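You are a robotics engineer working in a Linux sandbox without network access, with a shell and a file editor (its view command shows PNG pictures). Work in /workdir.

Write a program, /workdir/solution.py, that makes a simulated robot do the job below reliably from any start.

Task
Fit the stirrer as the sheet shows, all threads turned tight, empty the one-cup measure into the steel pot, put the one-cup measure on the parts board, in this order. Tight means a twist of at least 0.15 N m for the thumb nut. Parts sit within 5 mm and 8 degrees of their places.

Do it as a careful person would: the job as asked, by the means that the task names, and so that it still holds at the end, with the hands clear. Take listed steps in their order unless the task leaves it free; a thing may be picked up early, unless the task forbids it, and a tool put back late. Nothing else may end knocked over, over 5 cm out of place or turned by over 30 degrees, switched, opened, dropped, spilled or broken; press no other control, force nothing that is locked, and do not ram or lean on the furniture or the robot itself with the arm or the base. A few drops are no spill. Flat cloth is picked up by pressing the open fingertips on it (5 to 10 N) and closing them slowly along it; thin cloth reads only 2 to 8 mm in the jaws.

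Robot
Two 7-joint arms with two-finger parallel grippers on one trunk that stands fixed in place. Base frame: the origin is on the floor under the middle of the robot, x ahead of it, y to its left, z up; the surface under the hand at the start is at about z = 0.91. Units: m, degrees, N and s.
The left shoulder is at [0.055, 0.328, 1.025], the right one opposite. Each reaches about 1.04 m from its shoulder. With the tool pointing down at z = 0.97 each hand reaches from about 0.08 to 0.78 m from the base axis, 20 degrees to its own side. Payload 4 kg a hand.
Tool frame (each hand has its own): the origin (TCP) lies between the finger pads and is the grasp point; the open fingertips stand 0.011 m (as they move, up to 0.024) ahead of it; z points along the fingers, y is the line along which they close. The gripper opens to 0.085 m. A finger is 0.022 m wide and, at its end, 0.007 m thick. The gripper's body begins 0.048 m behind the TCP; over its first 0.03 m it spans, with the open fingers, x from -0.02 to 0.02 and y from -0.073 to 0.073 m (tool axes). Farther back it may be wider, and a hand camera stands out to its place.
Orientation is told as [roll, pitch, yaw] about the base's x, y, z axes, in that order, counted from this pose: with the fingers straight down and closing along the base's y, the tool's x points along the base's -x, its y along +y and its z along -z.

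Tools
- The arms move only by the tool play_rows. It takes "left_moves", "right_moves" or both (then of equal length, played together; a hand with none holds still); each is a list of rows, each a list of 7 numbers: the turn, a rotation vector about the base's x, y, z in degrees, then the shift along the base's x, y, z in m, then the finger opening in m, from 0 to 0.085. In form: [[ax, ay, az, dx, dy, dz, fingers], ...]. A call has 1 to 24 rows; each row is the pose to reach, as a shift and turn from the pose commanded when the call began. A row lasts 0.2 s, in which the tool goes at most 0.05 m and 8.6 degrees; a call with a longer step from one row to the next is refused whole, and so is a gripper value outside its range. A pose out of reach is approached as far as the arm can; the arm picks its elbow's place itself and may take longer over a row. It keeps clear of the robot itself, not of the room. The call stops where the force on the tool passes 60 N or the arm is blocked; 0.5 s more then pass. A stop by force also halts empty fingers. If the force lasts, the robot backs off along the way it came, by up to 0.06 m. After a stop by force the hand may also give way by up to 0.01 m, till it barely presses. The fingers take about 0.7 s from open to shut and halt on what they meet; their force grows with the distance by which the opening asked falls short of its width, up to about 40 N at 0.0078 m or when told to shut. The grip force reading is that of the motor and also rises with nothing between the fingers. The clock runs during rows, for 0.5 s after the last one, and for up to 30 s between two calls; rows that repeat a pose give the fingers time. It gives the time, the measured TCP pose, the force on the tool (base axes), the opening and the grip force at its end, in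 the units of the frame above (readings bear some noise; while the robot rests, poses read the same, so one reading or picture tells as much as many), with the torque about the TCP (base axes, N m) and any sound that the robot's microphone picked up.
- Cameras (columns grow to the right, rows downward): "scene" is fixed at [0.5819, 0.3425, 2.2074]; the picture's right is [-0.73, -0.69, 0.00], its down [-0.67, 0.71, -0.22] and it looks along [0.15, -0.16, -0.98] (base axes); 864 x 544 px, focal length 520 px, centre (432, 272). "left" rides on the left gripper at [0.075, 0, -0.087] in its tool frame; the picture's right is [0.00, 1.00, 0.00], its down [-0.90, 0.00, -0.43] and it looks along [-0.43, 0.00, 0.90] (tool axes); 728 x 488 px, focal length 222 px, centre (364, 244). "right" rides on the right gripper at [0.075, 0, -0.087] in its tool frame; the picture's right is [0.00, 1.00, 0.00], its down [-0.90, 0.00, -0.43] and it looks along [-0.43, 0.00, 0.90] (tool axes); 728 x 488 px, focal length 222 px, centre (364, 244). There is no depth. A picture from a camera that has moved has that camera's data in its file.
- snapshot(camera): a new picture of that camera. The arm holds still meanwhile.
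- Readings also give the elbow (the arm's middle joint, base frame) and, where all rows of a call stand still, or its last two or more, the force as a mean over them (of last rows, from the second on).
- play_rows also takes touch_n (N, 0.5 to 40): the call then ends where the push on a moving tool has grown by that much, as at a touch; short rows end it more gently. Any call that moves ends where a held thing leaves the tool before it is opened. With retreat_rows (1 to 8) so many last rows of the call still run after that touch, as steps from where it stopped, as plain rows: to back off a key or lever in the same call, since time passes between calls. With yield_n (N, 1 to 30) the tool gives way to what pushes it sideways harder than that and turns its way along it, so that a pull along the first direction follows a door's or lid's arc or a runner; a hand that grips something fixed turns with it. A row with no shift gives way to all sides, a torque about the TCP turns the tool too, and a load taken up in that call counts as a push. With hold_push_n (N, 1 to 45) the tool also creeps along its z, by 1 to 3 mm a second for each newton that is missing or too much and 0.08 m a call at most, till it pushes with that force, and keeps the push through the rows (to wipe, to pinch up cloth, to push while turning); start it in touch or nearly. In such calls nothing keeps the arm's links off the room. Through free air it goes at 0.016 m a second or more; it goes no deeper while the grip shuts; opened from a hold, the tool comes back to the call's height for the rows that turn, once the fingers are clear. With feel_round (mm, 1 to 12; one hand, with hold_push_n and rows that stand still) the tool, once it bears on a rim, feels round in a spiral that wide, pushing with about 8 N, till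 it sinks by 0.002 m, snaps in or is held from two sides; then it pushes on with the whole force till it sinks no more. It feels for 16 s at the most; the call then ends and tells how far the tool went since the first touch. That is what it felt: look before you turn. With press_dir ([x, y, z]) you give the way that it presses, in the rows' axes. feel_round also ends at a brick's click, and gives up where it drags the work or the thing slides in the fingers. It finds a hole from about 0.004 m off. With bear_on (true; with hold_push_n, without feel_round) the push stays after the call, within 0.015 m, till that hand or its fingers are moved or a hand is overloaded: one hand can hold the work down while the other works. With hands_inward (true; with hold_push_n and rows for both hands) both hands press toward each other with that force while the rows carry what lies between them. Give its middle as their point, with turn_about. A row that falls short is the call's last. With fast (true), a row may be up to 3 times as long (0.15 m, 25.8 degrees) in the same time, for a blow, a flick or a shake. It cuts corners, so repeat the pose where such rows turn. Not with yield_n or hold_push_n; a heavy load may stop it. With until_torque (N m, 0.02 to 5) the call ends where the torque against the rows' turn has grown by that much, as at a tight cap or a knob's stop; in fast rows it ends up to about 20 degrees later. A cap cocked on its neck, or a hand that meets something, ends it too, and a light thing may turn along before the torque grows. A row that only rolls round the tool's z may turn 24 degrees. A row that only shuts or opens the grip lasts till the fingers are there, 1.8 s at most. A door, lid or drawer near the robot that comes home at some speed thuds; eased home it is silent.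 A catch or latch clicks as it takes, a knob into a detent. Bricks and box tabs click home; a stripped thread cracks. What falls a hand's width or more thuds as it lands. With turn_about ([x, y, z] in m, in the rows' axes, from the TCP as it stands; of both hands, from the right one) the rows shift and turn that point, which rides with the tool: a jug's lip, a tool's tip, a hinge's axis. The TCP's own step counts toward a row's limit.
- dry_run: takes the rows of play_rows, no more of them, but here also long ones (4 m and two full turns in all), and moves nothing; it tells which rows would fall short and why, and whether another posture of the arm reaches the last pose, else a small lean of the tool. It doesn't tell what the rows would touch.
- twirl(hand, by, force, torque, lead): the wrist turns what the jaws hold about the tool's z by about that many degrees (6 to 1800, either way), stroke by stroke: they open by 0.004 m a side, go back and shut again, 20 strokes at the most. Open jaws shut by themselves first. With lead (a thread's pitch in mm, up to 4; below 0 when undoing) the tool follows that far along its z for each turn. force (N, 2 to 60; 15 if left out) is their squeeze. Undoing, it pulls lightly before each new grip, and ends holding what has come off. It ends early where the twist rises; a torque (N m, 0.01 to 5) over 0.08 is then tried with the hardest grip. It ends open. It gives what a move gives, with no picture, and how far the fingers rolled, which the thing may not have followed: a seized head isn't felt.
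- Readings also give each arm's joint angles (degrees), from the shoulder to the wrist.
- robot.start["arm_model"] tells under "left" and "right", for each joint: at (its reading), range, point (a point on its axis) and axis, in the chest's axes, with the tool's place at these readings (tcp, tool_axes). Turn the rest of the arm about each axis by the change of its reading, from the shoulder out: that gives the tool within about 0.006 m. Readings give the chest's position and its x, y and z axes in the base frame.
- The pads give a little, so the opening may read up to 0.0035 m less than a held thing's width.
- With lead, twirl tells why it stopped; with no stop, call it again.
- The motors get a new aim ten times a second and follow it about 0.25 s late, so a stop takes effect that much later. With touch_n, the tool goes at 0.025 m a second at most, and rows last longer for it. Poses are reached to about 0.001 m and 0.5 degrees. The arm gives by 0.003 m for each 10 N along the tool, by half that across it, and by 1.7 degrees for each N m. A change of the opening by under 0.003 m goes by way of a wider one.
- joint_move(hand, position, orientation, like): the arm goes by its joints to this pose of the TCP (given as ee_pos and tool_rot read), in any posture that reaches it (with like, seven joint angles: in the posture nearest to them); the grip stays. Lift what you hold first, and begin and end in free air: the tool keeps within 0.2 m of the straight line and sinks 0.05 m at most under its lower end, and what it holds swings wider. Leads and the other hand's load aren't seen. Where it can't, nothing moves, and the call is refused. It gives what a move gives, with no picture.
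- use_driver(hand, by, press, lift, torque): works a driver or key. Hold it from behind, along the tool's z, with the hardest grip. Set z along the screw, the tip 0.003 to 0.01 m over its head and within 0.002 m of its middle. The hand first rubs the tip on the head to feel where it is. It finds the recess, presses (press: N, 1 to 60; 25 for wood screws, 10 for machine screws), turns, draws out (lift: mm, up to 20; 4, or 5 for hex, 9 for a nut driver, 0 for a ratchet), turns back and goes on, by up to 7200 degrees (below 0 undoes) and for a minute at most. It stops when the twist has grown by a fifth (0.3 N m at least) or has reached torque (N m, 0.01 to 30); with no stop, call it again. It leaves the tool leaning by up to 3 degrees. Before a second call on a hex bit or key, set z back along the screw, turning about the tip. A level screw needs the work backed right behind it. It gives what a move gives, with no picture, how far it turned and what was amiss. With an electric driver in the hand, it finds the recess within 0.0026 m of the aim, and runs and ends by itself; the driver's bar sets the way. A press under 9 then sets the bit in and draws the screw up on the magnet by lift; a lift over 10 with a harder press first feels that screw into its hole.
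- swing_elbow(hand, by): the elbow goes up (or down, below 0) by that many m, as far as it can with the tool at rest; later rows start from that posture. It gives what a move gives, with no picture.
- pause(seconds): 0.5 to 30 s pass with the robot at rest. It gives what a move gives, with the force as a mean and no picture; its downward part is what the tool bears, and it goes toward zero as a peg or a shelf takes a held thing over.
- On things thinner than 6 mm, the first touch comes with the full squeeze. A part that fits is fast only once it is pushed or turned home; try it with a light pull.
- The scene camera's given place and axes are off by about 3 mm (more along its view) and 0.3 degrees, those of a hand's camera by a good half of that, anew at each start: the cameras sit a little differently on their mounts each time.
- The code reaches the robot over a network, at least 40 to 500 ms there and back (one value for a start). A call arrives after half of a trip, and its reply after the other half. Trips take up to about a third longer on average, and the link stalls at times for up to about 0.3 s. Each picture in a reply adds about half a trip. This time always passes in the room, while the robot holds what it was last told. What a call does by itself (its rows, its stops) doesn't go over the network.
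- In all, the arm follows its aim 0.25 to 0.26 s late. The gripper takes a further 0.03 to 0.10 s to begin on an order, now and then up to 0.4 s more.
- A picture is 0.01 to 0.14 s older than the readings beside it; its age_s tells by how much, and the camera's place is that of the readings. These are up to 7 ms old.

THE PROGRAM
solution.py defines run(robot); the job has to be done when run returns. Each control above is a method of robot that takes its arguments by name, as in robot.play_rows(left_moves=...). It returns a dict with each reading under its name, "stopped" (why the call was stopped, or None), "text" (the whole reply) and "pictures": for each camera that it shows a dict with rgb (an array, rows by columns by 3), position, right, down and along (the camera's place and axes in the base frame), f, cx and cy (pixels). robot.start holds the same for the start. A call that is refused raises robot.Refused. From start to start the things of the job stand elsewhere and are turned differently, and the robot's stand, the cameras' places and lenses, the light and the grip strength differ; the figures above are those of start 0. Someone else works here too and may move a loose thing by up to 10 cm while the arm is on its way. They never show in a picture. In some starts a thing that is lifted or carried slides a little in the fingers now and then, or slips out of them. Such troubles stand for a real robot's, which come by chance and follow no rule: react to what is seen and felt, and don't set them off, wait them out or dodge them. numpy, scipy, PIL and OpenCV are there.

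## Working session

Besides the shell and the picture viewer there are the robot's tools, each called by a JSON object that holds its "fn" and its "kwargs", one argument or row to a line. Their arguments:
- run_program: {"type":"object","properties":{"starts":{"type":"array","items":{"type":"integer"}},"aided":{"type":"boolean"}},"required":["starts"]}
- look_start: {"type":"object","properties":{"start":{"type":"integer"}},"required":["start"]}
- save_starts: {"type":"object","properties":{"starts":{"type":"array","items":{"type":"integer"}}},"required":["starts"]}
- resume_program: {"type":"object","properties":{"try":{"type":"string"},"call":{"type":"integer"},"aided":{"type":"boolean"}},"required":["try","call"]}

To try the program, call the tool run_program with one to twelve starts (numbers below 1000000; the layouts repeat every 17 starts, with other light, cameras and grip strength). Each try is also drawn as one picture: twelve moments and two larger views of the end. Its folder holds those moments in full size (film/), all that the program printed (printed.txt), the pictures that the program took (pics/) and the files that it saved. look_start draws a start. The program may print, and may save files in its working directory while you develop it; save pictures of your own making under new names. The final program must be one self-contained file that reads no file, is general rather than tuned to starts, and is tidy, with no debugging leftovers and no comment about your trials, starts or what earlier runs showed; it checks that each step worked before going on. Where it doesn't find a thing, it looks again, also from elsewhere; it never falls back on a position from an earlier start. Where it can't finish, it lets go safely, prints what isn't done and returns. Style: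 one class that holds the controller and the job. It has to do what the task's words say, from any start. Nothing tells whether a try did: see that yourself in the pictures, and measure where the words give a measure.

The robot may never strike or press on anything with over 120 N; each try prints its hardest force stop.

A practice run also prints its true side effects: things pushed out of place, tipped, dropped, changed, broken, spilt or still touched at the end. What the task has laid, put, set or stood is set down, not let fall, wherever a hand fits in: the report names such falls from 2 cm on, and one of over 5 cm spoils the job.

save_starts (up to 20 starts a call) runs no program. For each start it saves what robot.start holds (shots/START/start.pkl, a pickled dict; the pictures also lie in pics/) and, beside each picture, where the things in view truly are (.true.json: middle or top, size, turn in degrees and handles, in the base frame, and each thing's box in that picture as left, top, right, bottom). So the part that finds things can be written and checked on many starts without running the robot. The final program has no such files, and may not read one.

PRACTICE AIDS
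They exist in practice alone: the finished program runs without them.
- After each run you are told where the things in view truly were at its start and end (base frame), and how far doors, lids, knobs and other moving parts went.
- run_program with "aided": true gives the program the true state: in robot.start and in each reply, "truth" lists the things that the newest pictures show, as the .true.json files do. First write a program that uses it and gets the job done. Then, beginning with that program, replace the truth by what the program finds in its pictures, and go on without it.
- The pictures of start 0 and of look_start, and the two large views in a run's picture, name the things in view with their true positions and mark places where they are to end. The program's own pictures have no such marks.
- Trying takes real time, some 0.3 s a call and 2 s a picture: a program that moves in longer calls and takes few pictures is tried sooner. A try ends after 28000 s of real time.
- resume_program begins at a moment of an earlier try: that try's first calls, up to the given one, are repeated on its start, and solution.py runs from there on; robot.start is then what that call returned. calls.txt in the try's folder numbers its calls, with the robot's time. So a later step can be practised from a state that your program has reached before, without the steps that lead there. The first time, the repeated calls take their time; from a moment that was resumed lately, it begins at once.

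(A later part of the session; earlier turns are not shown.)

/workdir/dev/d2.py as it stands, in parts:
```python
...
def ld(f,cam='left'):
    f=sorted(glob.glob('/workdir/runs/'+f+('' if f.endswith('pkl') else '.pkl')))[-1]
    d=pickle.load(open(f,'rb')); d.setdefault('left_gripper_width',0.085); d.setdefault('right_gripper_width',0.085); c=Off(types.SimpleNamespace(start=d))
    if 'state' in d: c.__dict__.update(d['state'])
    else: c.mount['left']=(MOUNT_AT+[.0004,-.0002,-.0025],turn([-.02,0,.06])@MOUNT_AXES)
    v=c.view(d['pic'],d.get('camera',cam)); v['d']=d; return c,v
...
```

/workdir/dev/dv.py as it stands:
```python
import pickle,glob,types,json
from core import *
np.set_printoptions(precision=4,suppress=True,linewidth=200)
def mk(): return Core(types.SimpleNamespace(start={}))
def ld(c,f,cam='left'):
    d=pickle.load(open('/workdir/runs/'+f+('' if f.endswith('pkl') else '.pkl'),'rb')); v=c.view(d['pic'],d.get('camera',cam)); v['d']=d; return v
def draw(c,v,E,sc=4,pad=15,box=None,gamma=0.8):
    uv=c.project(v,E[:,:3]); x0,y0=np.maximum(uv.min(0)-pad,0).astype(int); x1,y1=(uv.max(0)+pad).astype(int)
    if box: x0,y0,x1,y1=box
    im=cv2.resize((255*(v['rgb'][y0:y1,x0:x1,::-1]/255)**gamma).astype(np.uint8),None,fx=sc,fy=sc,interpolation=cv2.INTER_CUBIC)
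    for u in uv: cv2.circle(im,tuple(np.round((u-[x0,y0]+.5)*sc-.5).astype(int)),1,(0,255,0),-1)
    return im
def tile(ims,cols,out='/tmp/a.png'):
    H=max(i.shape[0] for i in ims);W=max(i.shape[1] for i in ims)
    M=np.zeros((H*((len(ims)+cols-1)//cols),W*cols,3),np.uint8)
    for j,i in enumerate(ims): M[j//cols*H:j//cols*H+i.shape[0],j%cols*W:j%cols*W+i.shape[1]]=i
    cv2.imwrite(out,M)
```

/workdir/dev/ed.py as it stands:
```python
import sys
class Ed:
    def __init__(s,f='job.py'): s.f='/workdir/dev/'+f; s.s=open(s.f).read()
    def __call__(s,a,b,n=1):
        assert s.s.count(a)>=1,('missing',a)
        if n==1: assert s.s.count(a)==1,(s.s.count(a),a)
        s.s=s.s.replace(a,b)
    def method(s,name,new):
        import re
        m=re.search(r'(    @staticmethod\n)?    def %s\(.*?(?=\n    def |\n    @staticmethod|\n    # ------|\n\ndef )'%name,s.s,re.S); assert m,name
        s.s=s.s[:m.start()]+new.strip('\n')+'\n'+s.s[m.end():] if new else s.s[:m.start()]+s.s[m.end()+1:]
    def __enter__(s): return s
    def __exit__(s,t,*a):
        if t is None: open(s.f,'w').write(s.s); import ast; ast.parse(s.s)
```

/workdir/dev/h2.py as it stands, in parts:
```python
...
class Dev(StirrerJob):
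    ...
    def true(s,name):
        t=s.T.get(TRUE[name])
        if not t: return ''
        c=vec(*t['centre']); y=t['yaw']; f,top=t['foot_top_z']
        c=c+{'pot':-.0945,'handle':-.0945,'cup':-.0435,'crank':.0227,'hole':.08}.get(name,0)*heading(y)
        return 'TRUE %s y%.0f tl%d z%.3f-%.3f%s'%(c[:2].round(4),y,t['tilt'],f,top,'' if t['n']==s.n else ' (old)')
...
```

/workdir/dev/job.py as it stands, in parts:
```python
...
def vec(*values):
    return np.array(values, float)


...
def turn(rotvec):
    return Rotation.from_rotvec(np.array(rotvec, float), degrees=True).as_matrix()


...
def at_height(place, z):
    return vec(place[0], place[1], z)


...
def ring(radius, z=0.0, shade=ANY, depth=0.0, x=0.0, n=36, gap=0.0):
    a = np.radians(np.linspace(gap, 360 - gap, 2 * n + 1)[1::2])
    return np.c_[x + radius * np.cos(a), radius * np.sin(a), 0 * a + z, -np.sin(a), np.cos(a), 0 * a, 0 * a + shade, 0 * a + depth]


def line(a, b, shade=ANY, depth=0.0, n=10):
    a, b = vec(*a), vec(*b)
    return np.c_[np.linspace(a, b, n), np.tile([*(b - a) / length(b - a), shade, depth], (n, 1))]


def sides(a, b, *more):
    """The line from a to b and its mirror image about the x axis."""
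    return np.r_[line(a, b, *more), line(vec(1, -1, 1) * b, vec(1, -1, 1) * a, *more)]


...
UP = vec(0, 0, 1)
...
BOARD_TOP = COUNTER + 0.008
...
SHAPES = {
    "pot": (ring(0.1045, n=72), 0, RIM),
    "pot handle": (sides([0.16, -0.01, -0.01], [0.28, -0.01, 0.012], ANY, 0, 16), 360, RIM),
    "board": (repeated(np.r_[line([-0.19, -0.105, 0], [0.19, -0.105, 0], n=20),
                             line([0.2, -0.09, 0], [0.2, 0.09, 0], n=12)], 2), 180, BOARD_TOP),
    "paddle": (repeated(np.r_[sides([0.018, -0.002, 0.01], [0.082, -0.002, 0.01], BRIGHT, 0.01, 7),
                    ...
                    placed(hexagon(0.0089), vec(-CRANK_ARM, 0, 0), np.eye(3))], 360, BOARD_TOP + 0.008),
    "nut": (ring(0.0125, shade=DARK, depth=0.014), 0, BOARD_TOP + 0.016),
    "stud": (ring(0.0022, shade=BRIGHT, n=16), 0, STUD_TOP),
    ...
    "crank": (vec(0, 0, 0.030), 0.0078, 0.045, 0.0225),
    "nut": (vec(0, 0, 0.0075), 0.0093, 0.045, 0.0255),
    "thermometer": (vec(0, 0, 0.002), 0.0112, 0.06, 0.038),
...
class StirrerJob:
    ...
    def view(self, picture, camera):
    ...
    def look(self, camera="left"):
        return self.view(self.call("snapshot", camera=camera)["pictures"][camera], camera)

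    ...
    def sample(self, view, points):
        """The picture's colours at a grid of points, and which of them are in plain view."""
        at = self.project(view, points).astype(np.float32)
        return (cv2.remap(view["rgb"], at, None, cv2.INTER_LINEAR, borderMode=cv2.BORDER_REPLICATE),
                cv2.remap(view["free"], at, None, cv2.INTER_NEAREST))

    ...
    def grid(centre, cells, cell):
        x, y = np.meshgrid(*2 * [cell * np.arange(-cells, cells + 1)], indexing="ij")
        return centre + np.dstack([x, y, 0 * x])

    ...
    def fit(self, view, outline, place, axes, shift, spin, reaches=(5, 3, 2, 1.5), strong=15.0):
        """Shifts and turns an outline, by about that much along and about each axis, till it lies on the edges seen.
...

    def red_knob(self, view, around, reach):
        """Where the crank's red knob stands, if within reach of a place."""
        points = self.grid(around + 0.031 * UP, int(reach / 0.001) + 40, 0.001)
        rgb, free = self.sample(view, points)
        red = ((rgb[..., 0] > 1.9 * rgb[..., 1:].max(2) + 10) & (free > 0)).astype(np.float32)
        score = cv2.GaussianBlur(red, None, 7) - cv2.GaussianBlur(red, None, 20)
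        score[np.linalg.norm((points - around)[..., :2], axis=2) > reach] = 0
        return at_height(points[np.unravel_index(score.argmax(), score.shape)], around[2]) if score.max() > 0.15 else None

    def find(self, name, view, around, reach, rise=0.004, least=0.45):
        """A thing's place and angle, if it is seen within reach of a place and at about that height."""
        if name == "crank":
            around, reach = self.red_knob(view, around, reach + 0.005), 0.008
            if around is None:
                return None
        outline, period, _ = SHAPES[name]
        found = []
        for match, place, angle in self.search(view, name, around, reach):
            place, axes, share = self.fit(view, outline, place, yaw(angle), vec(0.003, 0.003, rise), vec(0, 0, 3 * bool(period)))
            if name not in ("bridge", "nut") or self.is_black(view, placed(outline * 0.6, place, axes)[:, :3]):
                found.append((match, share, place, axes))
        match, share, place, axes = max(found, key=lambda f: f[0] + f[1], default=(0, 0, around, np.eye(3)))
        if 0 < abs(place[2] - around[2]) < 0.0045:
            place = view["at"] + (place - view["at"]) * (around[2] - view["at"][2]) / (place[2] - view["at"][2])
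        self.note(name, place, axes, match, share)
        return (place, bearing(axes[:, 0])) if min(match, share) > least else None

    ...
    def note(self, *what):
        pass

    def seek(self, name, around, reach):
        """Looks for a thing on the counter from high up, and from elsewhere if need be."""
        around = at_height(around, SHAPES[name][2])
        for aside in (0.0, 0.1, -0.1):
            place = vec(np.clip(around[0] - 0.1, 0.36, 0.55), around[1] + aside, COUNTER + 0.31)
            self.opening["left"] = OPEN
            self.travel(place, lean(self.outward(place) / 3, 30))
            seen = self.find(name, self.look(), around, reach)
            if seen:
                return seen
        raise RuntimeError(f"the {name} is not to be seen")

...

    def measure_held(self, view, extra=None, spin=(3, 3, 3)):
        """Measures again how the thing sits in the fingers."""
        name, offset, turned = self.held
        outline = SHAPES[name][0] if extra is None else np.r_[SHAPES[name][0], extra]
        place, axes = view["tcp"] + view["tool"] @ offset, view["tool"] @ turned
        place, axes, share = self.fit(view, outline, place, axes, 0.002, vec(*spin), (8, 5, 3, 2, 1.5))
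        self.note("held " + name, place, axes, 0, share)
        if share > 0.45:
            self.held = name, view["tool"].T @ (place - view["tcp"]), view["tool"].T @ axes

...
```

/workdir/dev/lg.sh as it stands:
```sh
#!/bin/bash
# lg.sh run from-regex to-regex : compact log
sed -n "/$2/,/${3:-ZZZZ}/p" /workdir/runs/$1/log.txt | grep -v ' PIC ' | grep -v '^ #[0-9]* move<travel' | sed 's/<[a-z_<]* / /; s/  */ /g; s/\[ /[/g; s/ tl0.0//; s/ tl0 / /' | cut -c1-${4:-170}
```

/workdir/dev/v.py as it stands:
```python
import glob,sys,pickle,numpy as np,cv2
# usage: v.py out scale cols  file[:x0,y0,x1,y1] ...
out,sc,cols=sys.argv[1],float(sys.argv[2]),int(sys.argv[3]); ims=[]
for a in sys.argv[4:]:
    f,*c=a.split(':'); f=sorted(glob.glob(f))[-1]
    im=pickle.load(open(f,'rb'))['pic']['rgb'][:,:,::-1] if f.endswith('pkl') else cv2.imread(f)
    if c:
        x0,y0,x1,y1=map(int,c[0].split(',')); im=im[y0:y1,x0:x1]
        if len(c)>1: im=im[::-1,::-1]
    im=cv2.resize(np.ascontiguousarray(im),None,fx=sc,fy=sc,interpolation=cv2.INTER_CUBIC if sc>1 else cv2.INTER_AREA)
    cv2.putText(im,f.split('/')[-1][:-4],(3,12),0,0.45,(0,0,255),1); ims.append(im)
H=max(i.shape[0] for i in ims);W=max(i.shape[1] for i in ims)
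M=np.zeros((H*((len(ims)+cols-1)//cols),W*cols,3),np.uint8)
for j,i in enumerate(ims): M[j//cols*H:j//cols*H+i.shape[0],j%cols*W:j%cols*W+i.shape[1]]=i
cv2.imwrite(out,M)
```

```bash
cd /workdir; python3 - <<'E'
import json,glob,numpy as np
for s in range(17):
    T={}
    for f in glob.glob(f'shots/{s}/**/*.true.json',recursive=True):
        d=json.load(open(f)); d=d if isinstance(d,list) else d.get('things',d)
        for t in d:
            if 'centre' in t: T[t['name']]=t
    c=T.get('crank arm')
    if c: print(s,c['centre'],c['yaw'],round(np.hypot(c['centre'][0]-.055,c['centre'][1]-.328),3),T['parts board']['centre'],T['parts board']['yaw'],T['steel pot']['yaw'])
E
grep -h 'held nut' runs/034_start{0,103,106,110,117}/log.txt; ls runs/032_start104/*.pkl | tail -12; dev/lg.sh 032_start104 '== empty_cup' | head -60; grep -n 'PIC' runs/032_start104/log.txt | tail -9
```

```text
0 [0.458, -0.146, 0.94] -85.0 0.622 [0.51, -0.135, 0.939] -93.0 -64.0
1 [0.471, -0.075, 0.94] -82.0 0.579 [0.523, -0.061, 0.939] -90.0 -64.0
2 [0.508, -0.178, 0.94] -83.0 0.679 [0.56, -0.166, 0.939] -91.0 -64.0
3 [0.465, -0.163, 0.94] -80.0 0.64 [0.516, -0.148, 0.939] -88.0 -64.0
4 [0.369, -0.128, 0.94] -79.0 0.554 [0.42, -0.111, 0.939] -87.0 -64.0
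5 [0.426, 0.022, 0.94] -78.0 0.481 [0.477, 0.038, 0.939] -86.0 -64.0
6 [0.424, -0.109, 0.94] -79.0 0.572 [0.475, -0.094, 0.939] -87.0 -64.0
7 [0.351, -0.055, 0.94] -82.0 0.484 [0.403, -0.042, 0.939] -90.0 -64.0
8 [0.403, -0.248, 0.94] -81.0 0.673 [0.454, -0.234, 0.939] -89.0 -64.0
9 [0.421, -0.064, 0.94] -79.0 0.536 [0.472, -0.048, 0.939] -87.0 -64.0
10 [0.408, -0.114, 0.94] -81.0 0.566 [0.46, -0.1, 0.939] -89.0 -64.0
11 [0.476, 0.022, 0.94] -80.0 0.52 [0.528, 0.036, 0.939] -88.0 -64.0
12 [0.413, -0.142, 0.94] -80.0 0.591 [0.465, -0.127, 0.939] -88.0 -64.0
13 [0.404, -0.073, 0.94] -83.0 0.532 [0.456, -0.061, 0.939] -91.0 -64.0
14 [0.455, -0.236, 0.94] -83.0 0.691 [0.508, -0.224, 0.939] -91.0 -64.0
15 [0.514, -0.173, 0.94] -80.0 0.679 [0.566, -0.158, 0.939] -88.0 -64.0
16 [0.503, -0.095, 0.94] -82.0 0.616 [0.554, -0.082, 0.939] -90.0 -64.0
   > held nut [0.7432 0.1978 1.1416] y92.4 tl0.3 sc0.00 sh0.92 TRUE [0.744 0.198] y0 tl0 z1.126-1.142
   > held nut [0.7461 0.2972 1.1412] y99.6 tl0.3 sc0.00 sh0.85 TRUE [0.747 0.297] y10 tl0 z1.124-1.141
   > held nut [0.6472 0.2445 1.1401] y94.6 tl0.1 sc0.00 sh0.85 TRUE [0.647 0.245] y8 tl0 z1.125-1.141
   > held nut [0.6968 0.1439 1.1413] y87.0 tl0.3 sc0.00 sh0.92 TRUE [0.698 0.144] y-2 tl0 z1.125-1.141
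   > held nut [0.7938 0.1972 1.1407] y93.5 tl0.0 sc0.00 sh1.00 TRUE [0.794 0.197] y6 tl0 z1.125-1.141
runs/032_start104/p214.pkl
runs/032_start104/p219.pkl
runs/032_start104/state_align_stirrer_142.pkl
runs/032_start104/state_empty_cup_181.pkl
runs/032_start104/state_fit_bridge_32.pkl
runs/032_start104/state_fit_crank_56.pkl
runs/032_start104/state_fit_nut_81.pkl
runs/032_start104/state_fit_paddle_11.pkl
runs/032_start104/state_fit_thermometer_151.pkl
runs/032_start104/state_prepare_0.pkl
runs/032_start104/state_put_cup_211.pkl
runs/032_start104/state_tighten_nut_103.pkl
== empty_cup from call 181
 > cup [0.5554 0.1701 0.962 ] y76.6 sc0.81 sh0.81 TRUE [0.5552 0.1696] y77 z0.910-0.962
 > cup [0.5556 0.17 0.962 ] y76.5 sc0.84 sh0.79 TRUE [0.5552 0.1696] y77 z0.910-0.962
 #186 move t578 [0.5725 0.2359 1.0028] az76.5 tl0.2 F [-0.8, -0.1, 0.0] T 0.01 w 0.0452
 #187 lower t580 [0.5719 0.2357 0.9627] az76.5 tl0.3 F [0.1, -0.2, -0.5] T 0.01 w 0.0452
 > cup [0.5563 0.1726 0.962 ] y76.8 sc0.54 sh0.68 TRUE [0.5552 0.1696] y77 z0.910-0.962
 #189 move t582 [0.5719 0.2386 0.9616] az76.5 tl0.3 F [0.2, -1.1, 0.1] T -0.01 w 0.0452
 #190 fingers t584 [0.5719 0.2386 0.9617] az76.5 tl0.2 F [0.2, 0.3, 0.2] T -0.02 w 0.0181
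 #191 take_cup t585 [0.5565 0.2404 0.9616] az90.1 tl0.3 F [0.0, -0.7, 0.1] T -0.01 w 0.0181
 #192 fingers t586 [0.5566 0.2404 0.9617] az90.0 tl0.3 F [0.4, -0.7, -0.5] T 0.02 w 0.0453
 #193 move t589 [0.5566 0.2407 1.0321] az90.0 tl0.3 F [-0.4, -0.2, -1.5] T 0.0 w 0.0453
 > cup [0.5565 0.1711 0.962 ] y89.8 sc0.74 sh0.78 TRUE [0.556 0.1695] y90 z0.910-0.962
 #197 move t603 [0.5569 0.2389 1.0018] az-90.4 tl55.1 F [-0.1, -0.3, 0.2] T -0.03 w 0.0453
 #198 lower t605 [0.5571 0.2385 0.9619] az-90.4 tl55.1 F [-0.8, 0.0, -0.3] T 0.02 w 0.0453
 > cup [0.5563 0.1712 0.962 ] y89.9 sc0.80 sh0.77 TRUE [0.556 0.1695] y90 z0.910-0.962
 #200 move t607 [0.5566 0.2393 0.9621] az-90.5 tl54.8 F [0.2, -0.4, -0.7] T 0.01 w 0.0453
 #201 fingers t608 [0.5569 0.2392 0.9621] az-90.5 tl55.0 F [0.9, -0.2, -0.4] T 0.07 w 0.0179
 #202 move t610 [0.5564 0.2394 0.9823] az-90.4 tl54.8 F [-0.7, -1.1, -1.9] T 0.0 w 0.0179
 > held cup [0.7679 0.2477 1.1454] y-143.6 tl8.6 sc0.00 sh0.15 TRUE [0.7597 0.2432] y-143 tl22 z1.049-1.160
 > pot [0.8202 0.1491 1.046 ] y0.0 sc0.41 sh0.66 TRUE [0.8206 0.1499] y-64 z0.928-1.072
 #206 move t620 [0.7138 0.2072 1.127 ] az36.6 tl55.7 F [-0.5, 0.3, 0.4] T 0.02 w 0.0179
 #207 empty_cup t626 [0.7203 0.2212 1.12 ] az-36.1 tl70.6 F [-0.1, -0.1, -1.6] T 0.02 w 0.0179
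 #208 empty_cup t632 [0.7269 0.189 1.1399] az-132.1 tl79.9 F [-0.4, -0.2, -1.2] T 0.03 w 0.0179
 #209 empty_cup t635 [0.7269 0.1783 1.1395] az-137.7 tl82.7 F [0.6, -0.6, -0.7] T 0.03 w 0.0179
 #211 empty_cup t640 [0.7148 0.2078 1.1257] az37.0 tl55.3 F [0.1, 0.1, -1.2] T 0.02 w 0.0179
 truth:
== put_cup from call 211
 > held cup [0.5585 -0.1125 0.9911] y114.3 tl4.3 sc0.00 sh0.37 TRUE [0.554 -0.115] y113 tl11 z0.914-1.000
 #215 move t650 [0.533 -0.0526 0.9831] az-66.5 tl55.2 F [-0.3, 0.4, 1.1] T 0.0 w 0.0179
 #216 lower t653 [0.5322 -0.0524 0.9751] az-66.5 tl55.4 F [0.2, -0.4, 0.3] T 0.02 w 0.0176 stopped in row 10 TOUCH
 #217 fingers t654 [0.5328 -0.0526 0.9753] az-66.4 tl54.9 F [-0.5, -1.0, -0.1] T -0.01 w 0.0448
 #218 move t657 [0.5342 -0.0521 1.0753] az-66.4 tl54.9 F [0.6, -0.8, -1.1] T 0.0 w 0.0448
 truth: 
 pot TRUE [0.8206 0.1499] y-64 z0.928-1.072 
 paddle TRUE [0.82 0.15] y-54 z0.933-1.081 
 bridge TRUE [0.819 0.151] y27 z1.036-1.056 
 crank TRUE [0.841 0.1086] y-64 z1.063-1.107 
 nut TRUE [0.82 0.15] y-4 z1.071-1.087 
 thermometer TRUE [0.889 0.187] y-44 z0.952-1.076 
 cup TRUE [0.5586 -0.1166] y111 z0.918-0.970
258: #183 PIC left
261: #185 PIC left
265: #188 PIC left
274: #196 PIC left
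278: #199 PIC left
285: #205 PIC left
292: #210 PIC left
298: #214 PIC left
304: #219 PIC left
```

```bash
cd /workdir/dev; python3 - <<'E'
from d2 import *
for f in ['p196','p199','p205','p210','p214','p219']:
    c,v=ld('032_start104/'+f)
    cv2.imwrite('/tmp/%s.png'%f,v['rgb'][...,::-1].astype(np.uint8))
E
python3 v.py /tmp/a.png 1 2 /tmp/p196.png /tmp/p199.png /tmp/p205.png /tmp/p210.png /tmp/p214.png /tmp/p219.png; dev/lg.sh 2>/dev/null; cd ..; dev/lg.sh 032_start109 '== empty_cup' | grep -E 'held|TRUE' | head -20
```

```text
 > cup [0.3879 0.302 0.957 ] y66.2 sc0.88 sh0.84 TRUE [0.3877 0.3007] y68 z0.910-0.962
 > cup [0.3883 0.3013 0.962 ] y68.1 sc0.83 sh0.78 TRUE [0.3877 0.3007] y68 z0.910-0.962
 > cup [0.3874 0.2967 0.962 ] y68.7 sc0.50 sh0.64 TRUE [0.3877 0.3007] y68 z0.910-0.962
 > cup [0.3879 0.3006 0.962 ] y68.1 sc0.73 sh0.69 TRUE [0.3877 0.3007] y68 z0.910-0.962
 > cup [0.3875 0.3003 0.962 ] y67.9 sc0.57 sh0.72 TRUE [0.3877 0.3007] y68 z0.910-0.962
 > cup [0.3859 0.302 0.962 ] y92.2 sc0.78 sh0.90 TRUE [0.3855 0.3005] y92 z0.910-0.962
 > cup [0.3861 0.302 0.962 ] y92.1 sc0.81 sh0.88 TRUE [0.3855 0.3005] y92 z0.910-0.962
 > held cup [0.6189 0.2972 1.1476] y-143.8 tl0.4 sc0.00 sh0.62 TRUE [0.6222 0.2996] y-144 z1.092-1.145
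 > pot [0.671 0.1997 1.046 ] y0.0 sc0.28 sh0.51 TRUE [0.6706 0.1999] y-64 z0.928-1.072
 pot TRUE [0.6706 0.1999] y-64 z0.928-1.072 
 paddle TRUE [0.671 0.201] y-53 z0.933-1.081 
 bridge TRUE [0.671 0.202] y27 z1.036-1.056 
 crank TRUE [0.6923 0.1598] y-63 z1.063-1.107 
 nut TRUE [0.671 0.201] y1 z1.071-1.087 
 thermometer TRUE [0.742 0.237] y-43 z0.952-1.076 
 cup TRUE [0.4091 0.013 ] y119 tl13 z0.896-0.987
```

View /tmp/a.png

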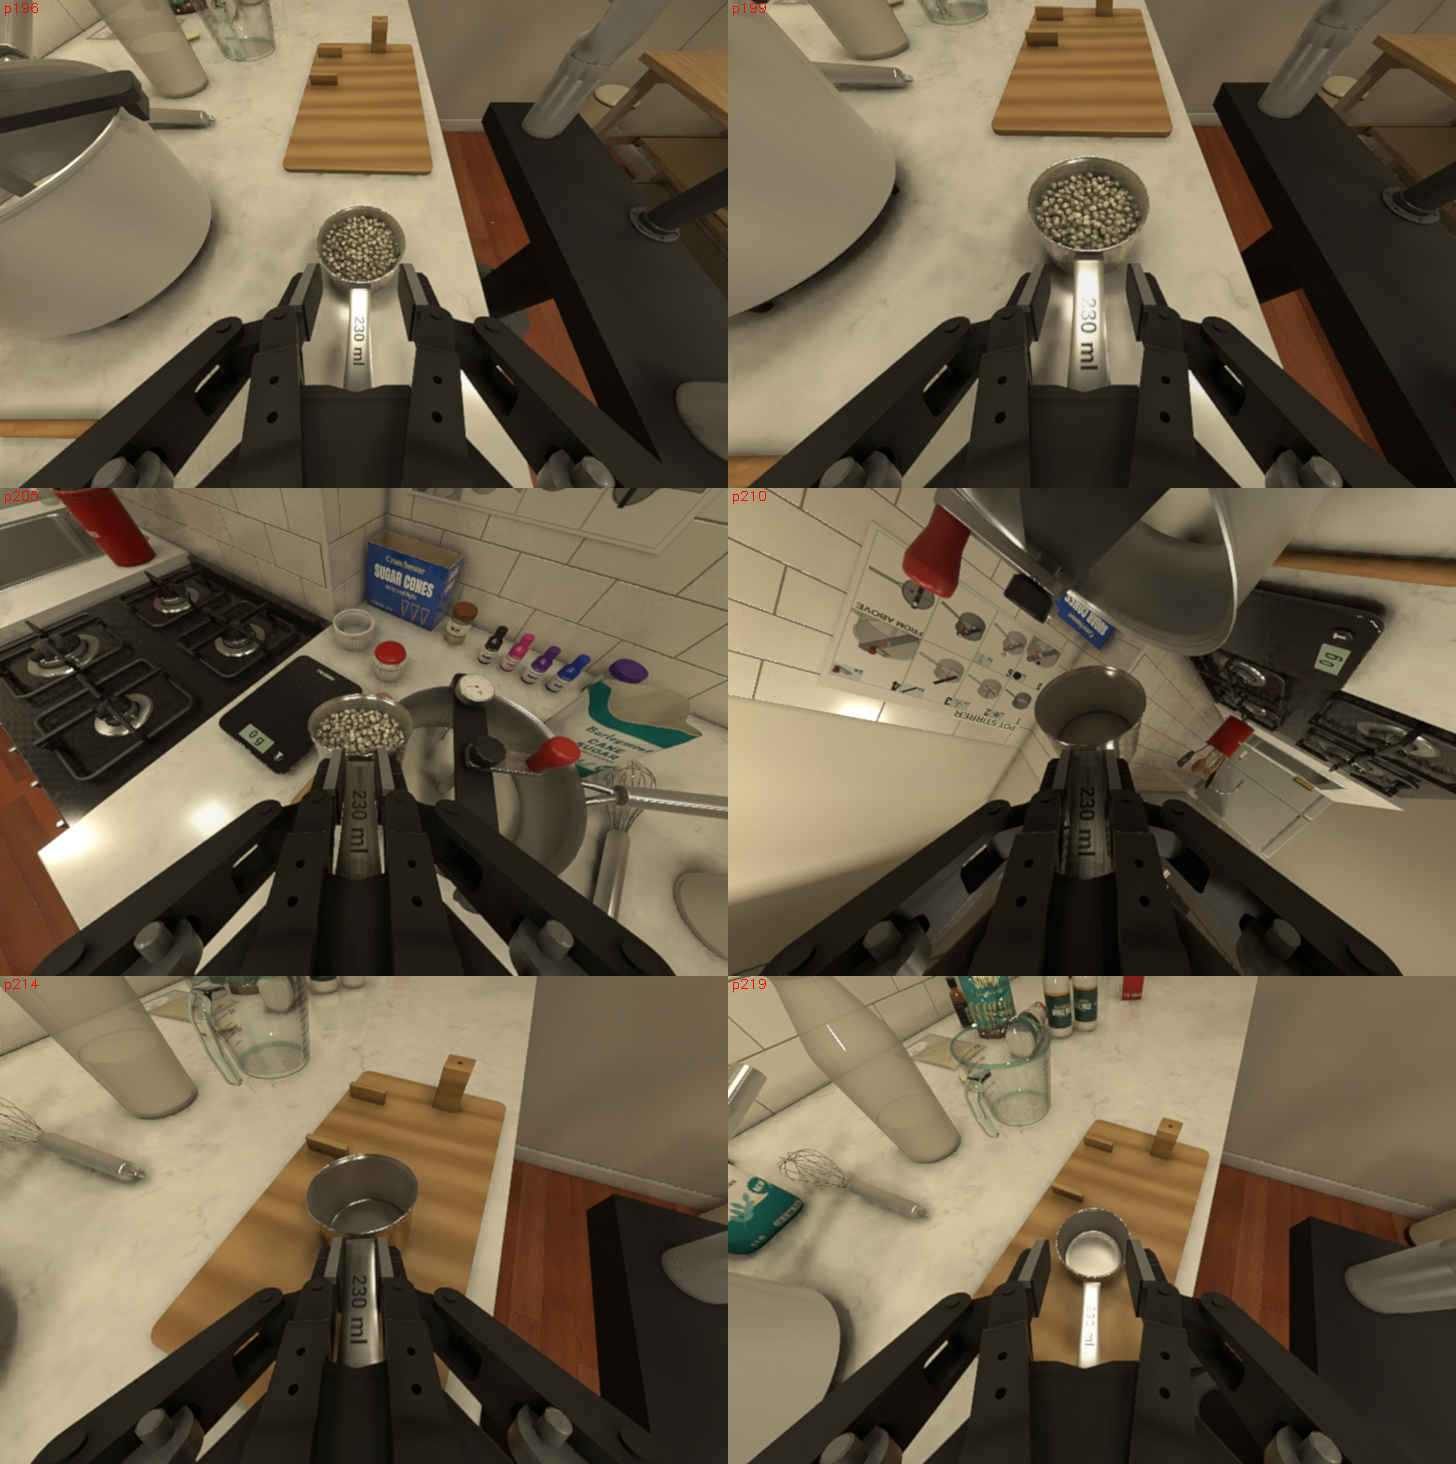

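```bash
cd /workdir/dev; cat t2.py; python3 - <<'E'
from d2 import *
ims=[]
for f in ['p068','p070','p072','p074']:
    c,v=ld('034_start118/'+f)
    if f=='p068': continue
    for z in (0.012,0.022):
        pts=c.grid(vec(0.535,-0.10,BOARD_TOP+z),250,0.0002)
        rgb,_=c.sample(v,pts)
        im=np.ascontiguousarray(rgb[...,::-1].astype(np.uint8))
        for k in range(0,501,50): im[k,::5]=(0,255,0); im[::5,k]=(0,255,0)
        ims.append(im)
cv2.imwrite('/tmp/a.png',np.vstack([np.hstack(ims[0::2]),np.hstack(ims[1::2])]))
E
```

```text
from d2 import *
import sys
TRUE={'pot':'steel pot','board':'parts board','paddle':'stirring paddle','bridge':'stirrer bridge','crank':'crank arm','nut':'thumb nut','thermometer':'milk thermometer','cup':'one-cup measure'}
def tp(T,name):
    t=T[TRUE[name]]; c=vec(*t['centre']); y=t['yaw']
    c=c+{'pot':-.0945,'cup':-.0435,'crank':.0227}.get(name,0)*heading(y)
    return at_height(c,SHAPES[name][2]),y
cases=[('cup_hi','cup',(.48,.28),.25),('pot_hi','pot',(.7,.2),.3),('pot_lo','pot',None,.12),('board_hi','board',(.48,-.1),.25)]+[('parts_hi',n,'board',.3) for n in('paddle','bridge','crank','nut','thermometer')]+[(n+'_lo',n,None,.12) for n in('paddle','bridge','crank','nut','thermometer')]
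if __name__=='__main__':
  for tag,name,around,reach in cases:
    if len(sys.argv)>1 and name not in sys.argv[1:]: continue
    print(tag,name,end=': ')
    for d in sorted(glob.glob('/workdir/runs/029*')):
        d=d.split('/')[-1]
        try: c,v=ld(d+'/'+tag)
        except IndexError: continue
        T=pickle.load(open('/workdir/runs/'+d+'/'+tag+'.T','rb')); p,y=tp(T,name)
        a=p if around is None else tp(T,'board')[0] if around=='board' else around
        R=[]; c.note=lambda *x:R.append(x); t=time.time(); ok=c.find(name,v,at_height(a,SHAPES[name][2]),reach); t=time.time()-t
        if not R: print('[none]',end=' '); continue
        _,q,ax,sc,sh=R[-1]; per=SHAPES[name][1]
        print('[%s%.0f,%.0f,%.0f%s s%.0f/%.0f]'%('' if ok else 'X ',*((q-p)*1e3),' %.0f°'%wrap(bearing(ax[:,0])-y,per) if per else '',sc*100,sh*100),end=' ')
    print('t%.1f'%t)
```

View /tmp/a.png

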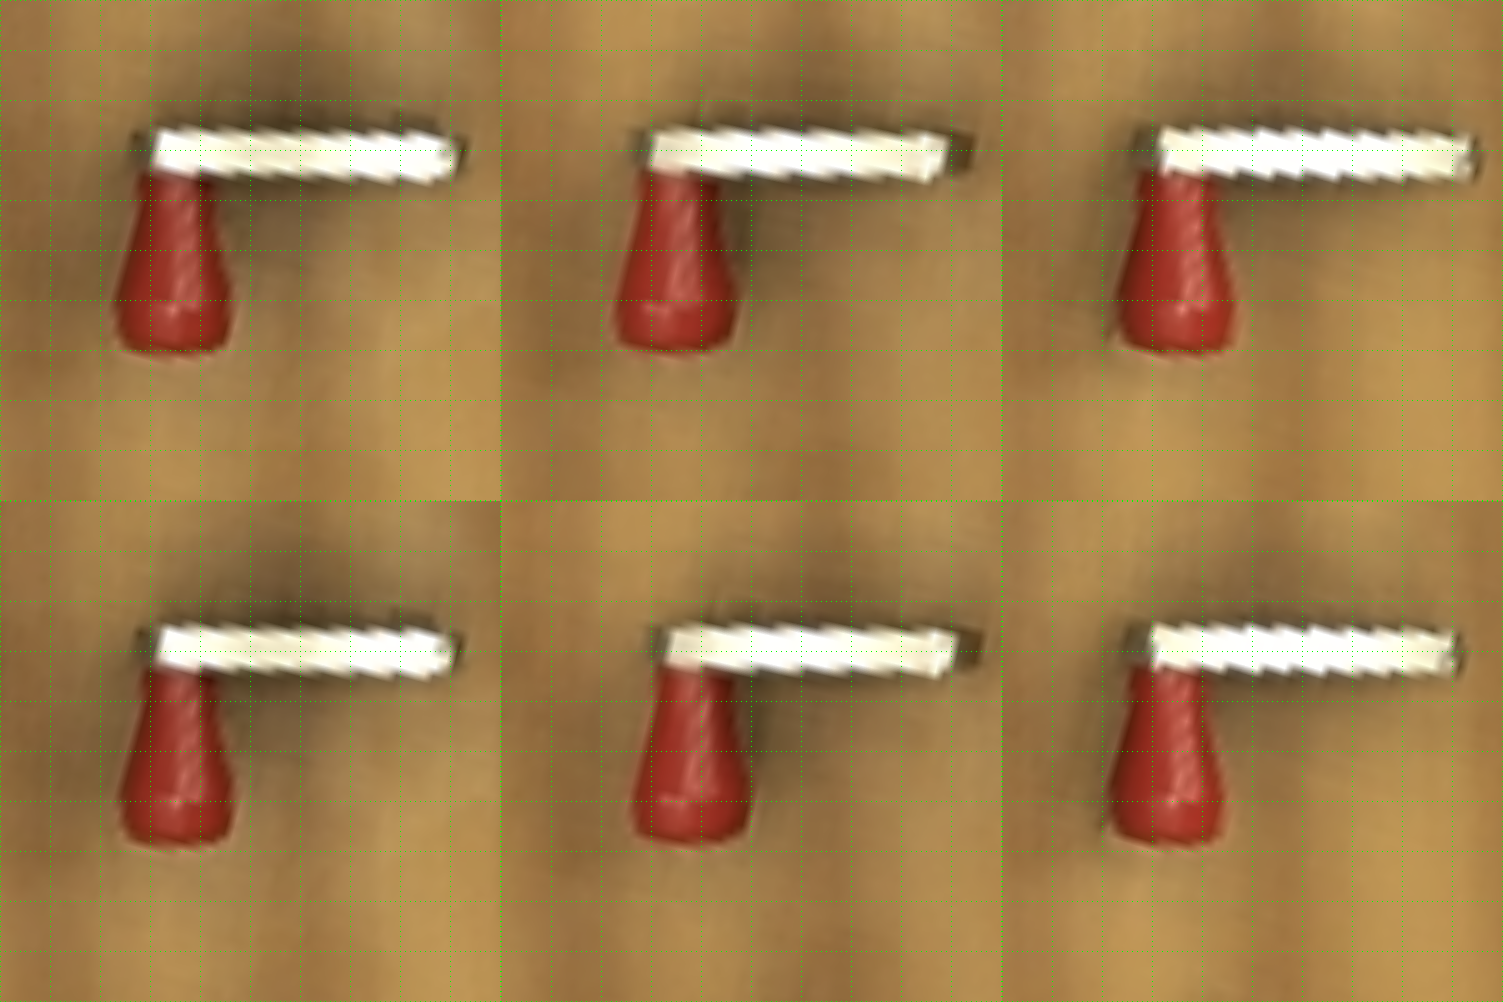

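```bash
cd /workdir/dev; cp job.py job_034.py; python3 - <<'E'
from ed import *
with Ed() as rep:
    rep('''    "nut": (ring(0.0125, shade''','''    "fallen crank": (np.r_[sides([-0.017, -0.0074, 0], [0.007, -0.0116, 0]), line([0.0158, -0.007, 0], [0.0158, 0.007, 0], n=6),
                           line([-0.0205, -0.005, 0.01], [-0.0205, 0.005, 0.01], n=6)], 360, BOARD_TOP + 0.012),
    "nut": (ring(0.0125, shade''')
    rep('''    "nut": (vec(0, 0, 0.0075)''','''    "fallen crank": (vec(0.007, 0, 0.004), 0.0135, 0.045, 0.0225),
    "nut": (vec(0, 0, 0.0075)''')
    rep.method('red_knob','''
    def red_knob(self, view, around, reach, above):
        """Where the crank's red knob stands, if within reach of a place and that far above it."""
        points = self.grid(around + above * UP, int(reach / 0.001) + 40, 0.001)
        rgb, free = self.sample(view, points)
        red = ((rgb[..., 0] > 1.9 * rgb[..., 1:].max(2) + 10) & (free > 0)).astype(np.float32)
        score = cv2.GaussianBlur(red, None, 7) - cv2.GaussianBlur(red, None, 20)
        score[np.linalg.norm((points - around)[..., :2], axis=2) > reach] = 0
        return at_height(points[np.unravel_index(score.argmax(), score.shape)], around[2]) if score.max() > 0.15 else None
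''')
    rep('''        if name == "crank":
            around, reach = self.red_knob(view, around, reach + 0.005), 0.008''','''        if name.endswith("crank"):
            around, reach = self.red_knob(view, around, reach + 0.005, 0.031 * (name == "crank")), 0.008''')
    rep('''            seen = self.find(name, self.look(), around, reach)
''','''            seen = self.find(name, self.look(), around, reach, least=0.6 if name.endswith("crank") else 0.45)
''')
    rep.method('measure_held','''
    def measure_held(self, view, extra=None, spin=(3, 3, 3), sags=(0,)):
        """Measures again how the thing sits in the fingers, between which it may have swung by one of these angles."""
        name, offset, turned = self.held
        outline = SHAPES[name][0] if extra is None else np.r_[SHAPES[name][0], extra]
        place, axes, share = max((self.fit(view, outline, view["tcp"] + tool @ offset, tool @ turned, 0.002, vec(*spin), (8, 5, 3, 2, 1.5))
                                  for tool in (view["tool"] @ turn([0, -sag, 0]) for sag in sags)), key=lambda fitted: fitted[2])
        self.note("held " + name, place, axes, 0, share)
        if share > 0.45:
            self.held = name, view["tool"].T @ (place - view["tcp"]), view["tool"].T @ axes
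''')
E
python3 - <<'E'
from d2 import *
for f in ['p068','p070','p072','p074','p080','p082','p084','p056','p058','p061']:
    c,v=ld('034_start118/'+f)
    print(f); 
    for n in('crank','fallen crank'): c.find(n,v,at_height(c.board[0],SHAPES[n][2]),0.3)
for f,t in (('032_start104/p205',22),('032_start104/p214',11)):
    c,v=ld(f); h=c.held; print(f,t)
    for s in range(-10,30,5):
        c.held=h; c.measure_held(v,None,(3,3,3),(s,))
E
python3 t2.py crank
```

```text
p068
p070
   > crank [ 0.5392 -0.1137  0.926 ] y-72.5 tl0.0 sc0.33 sh0.52
   > fallen crank [ 0.5393 -0.1152  0.93  ] y-0.8 tl0.0 sc0.85 sh0.91
p072
   > crank [ 0.5398 -0.1063  0.926 ] y-59.5 tl0.0 sc0.43 sh0.55
   > fallen crank [ 0.5389 -0.1149  0.93  ] y-1.6 tl0.0 sc0.84 sh0.97
p074
   > crank [ 0.5396 -0.1208  0.926 ] y-70.0 tl0.0 sc0.32 sh0.48
   > fallen crank [ 0.5391 -0.1154  0.93  ] y-0.9 tl0.0 sc0.85 sh0.84
p080
   > crank [ 0.5398 -0.1139  0.926 ] y-70.6 tl0.0 sc0.34 sh0.50
   > fallen crank [ 0.5392 -0.1151  0.93  ] y-0.6 tl0.0 sc0.86 sh0.91
p082
   > crank [ 0.5398 -0.1065  0.926 ] y-60.4 tl0.0 sc0.43 sh0.52
   > fallen crank [ 0.5347 -0.1111  0.93  ] y175.0 tl0.0 sc0.85 sh0.62
p084
   > crank [ 0.5394 -0.1198  0.926 ] y-60.0 tl0.0 sc0.32 sh0.55
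   > fallen crank [ 0.5392 -0.115   0.93  ] y-0.7 tl0.0 sc0.85 sh0.81
p056
   > crank [ 0.5061 -0.1168  0.926 ] y-82.0 tl0.0 sc0.84 sh0.97
   > fallen crank [ 0.5044 -0.1181  0.93  ] y-0.1 tl0.0 sc0.55 sh0.59
p058
   > crank [ 0.506  -0.1171  0.926 ] y-81.5 tl0.0 sc0.92 sh0.84
   > fallen crank [ 0.5095 -0.1191  0.9241] y15.2 tl0.0 sc0.56 sh0.50
p061
   > crank [ 0.5061 -0.1171  0.926 ] y-84.4 tl0.0 sc0.61 sh0.69
   > fallen crank [ 0.5109 -0.1159  0.93  ] y32.8 tl0.0 sc0.63 sh0.41
032_start104/p205 22
   > held cup [0.7628 0.2497 1.157 ] y-140.5 tl8.9 sc0.00 sh0.22
   > held cup [0.7673 0.2524 1.1548] y-140.6 tl5.6 sc0.00 sh0.24
   > held cup [0.7679 0.2477 1.1454] y-143.6 tl8.6 sc0.00 sh0.15
   > held cup [0.7681 0.251  1.1395] y-141.6 tl8.9 sc0.00 sh0.20
   > held cup [0.77   0.2502 1.1342] y-143.6 tl12.5 sc0.00 sh0.19
   > held cup [0.7662 0.25   1.1281] y-141.8 tl20.3 sc0.00 sh0.20
   > held cup [0.7619 0.245  1.1163] y-143.2 tl22.6 sc0.00 sh0.73
   > held cup [0.7618 0.2447 1.1164] y-143.5 tl22.2 sc0.00 sh0.79
032_start104/p214 11
   > held cup [ 0.5567 -0.1103  1.0025] y113.7 tl9.0 sc0.00 sh0.27
   > held cup [ 0.557  -0.1131  0.9985] y113.6 tl12.5 sc0.00 sh0.35
   > held cup [ 0.5585 -0.1125  0.9911] y114.3 tl4.3 sc0.00 sh0.37
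   > held cup [ 0.5578 -0.1128  0.9826] y114.0 tl10.5 sc0.00 sh0.51
   > held cup [ 0.5576 -0.1149  0.9773] y112.7 tl11.7 sc0.00 sh0.80
   > held cup [ 0.5576 -0.1149  0.9772] y112.7 tl11.7 sc0.00 sh0.80
   > held cup [ 0.5576 -0.1146  0.9752] y112.6 tl14.6 sc0.00 sh0.56
   > held cup [ 0.5588 -0.1154  0.9639] y112.9 tl23.2 sc0.00 sh0.35
parts_hi crank: [-1,0,0 0° s90/95] [-0,1,0 -0° s82/93] [0,0,0 0° s83/97] [0,0,0 -0° s82/90] [0,0,0 -1° s82/93] [-0,1,0 -1° s85/98] [-1,0,0 -1° s83/97] [-0,1,0 0° s81/98] t0.1
crank_lo crank: [-1,-0,0 0° s93/97] [-1,1,0 -0° s91/100] [0,0,0 0° s91/100] [-0,0,0 -0° s90/100] [-1,0,0 -0° s89/100] [-0,0,0 -1° s93/100] [-1,-0,0 -0° s90/100] [-0,1,0 0° s90/100] t0.1
```

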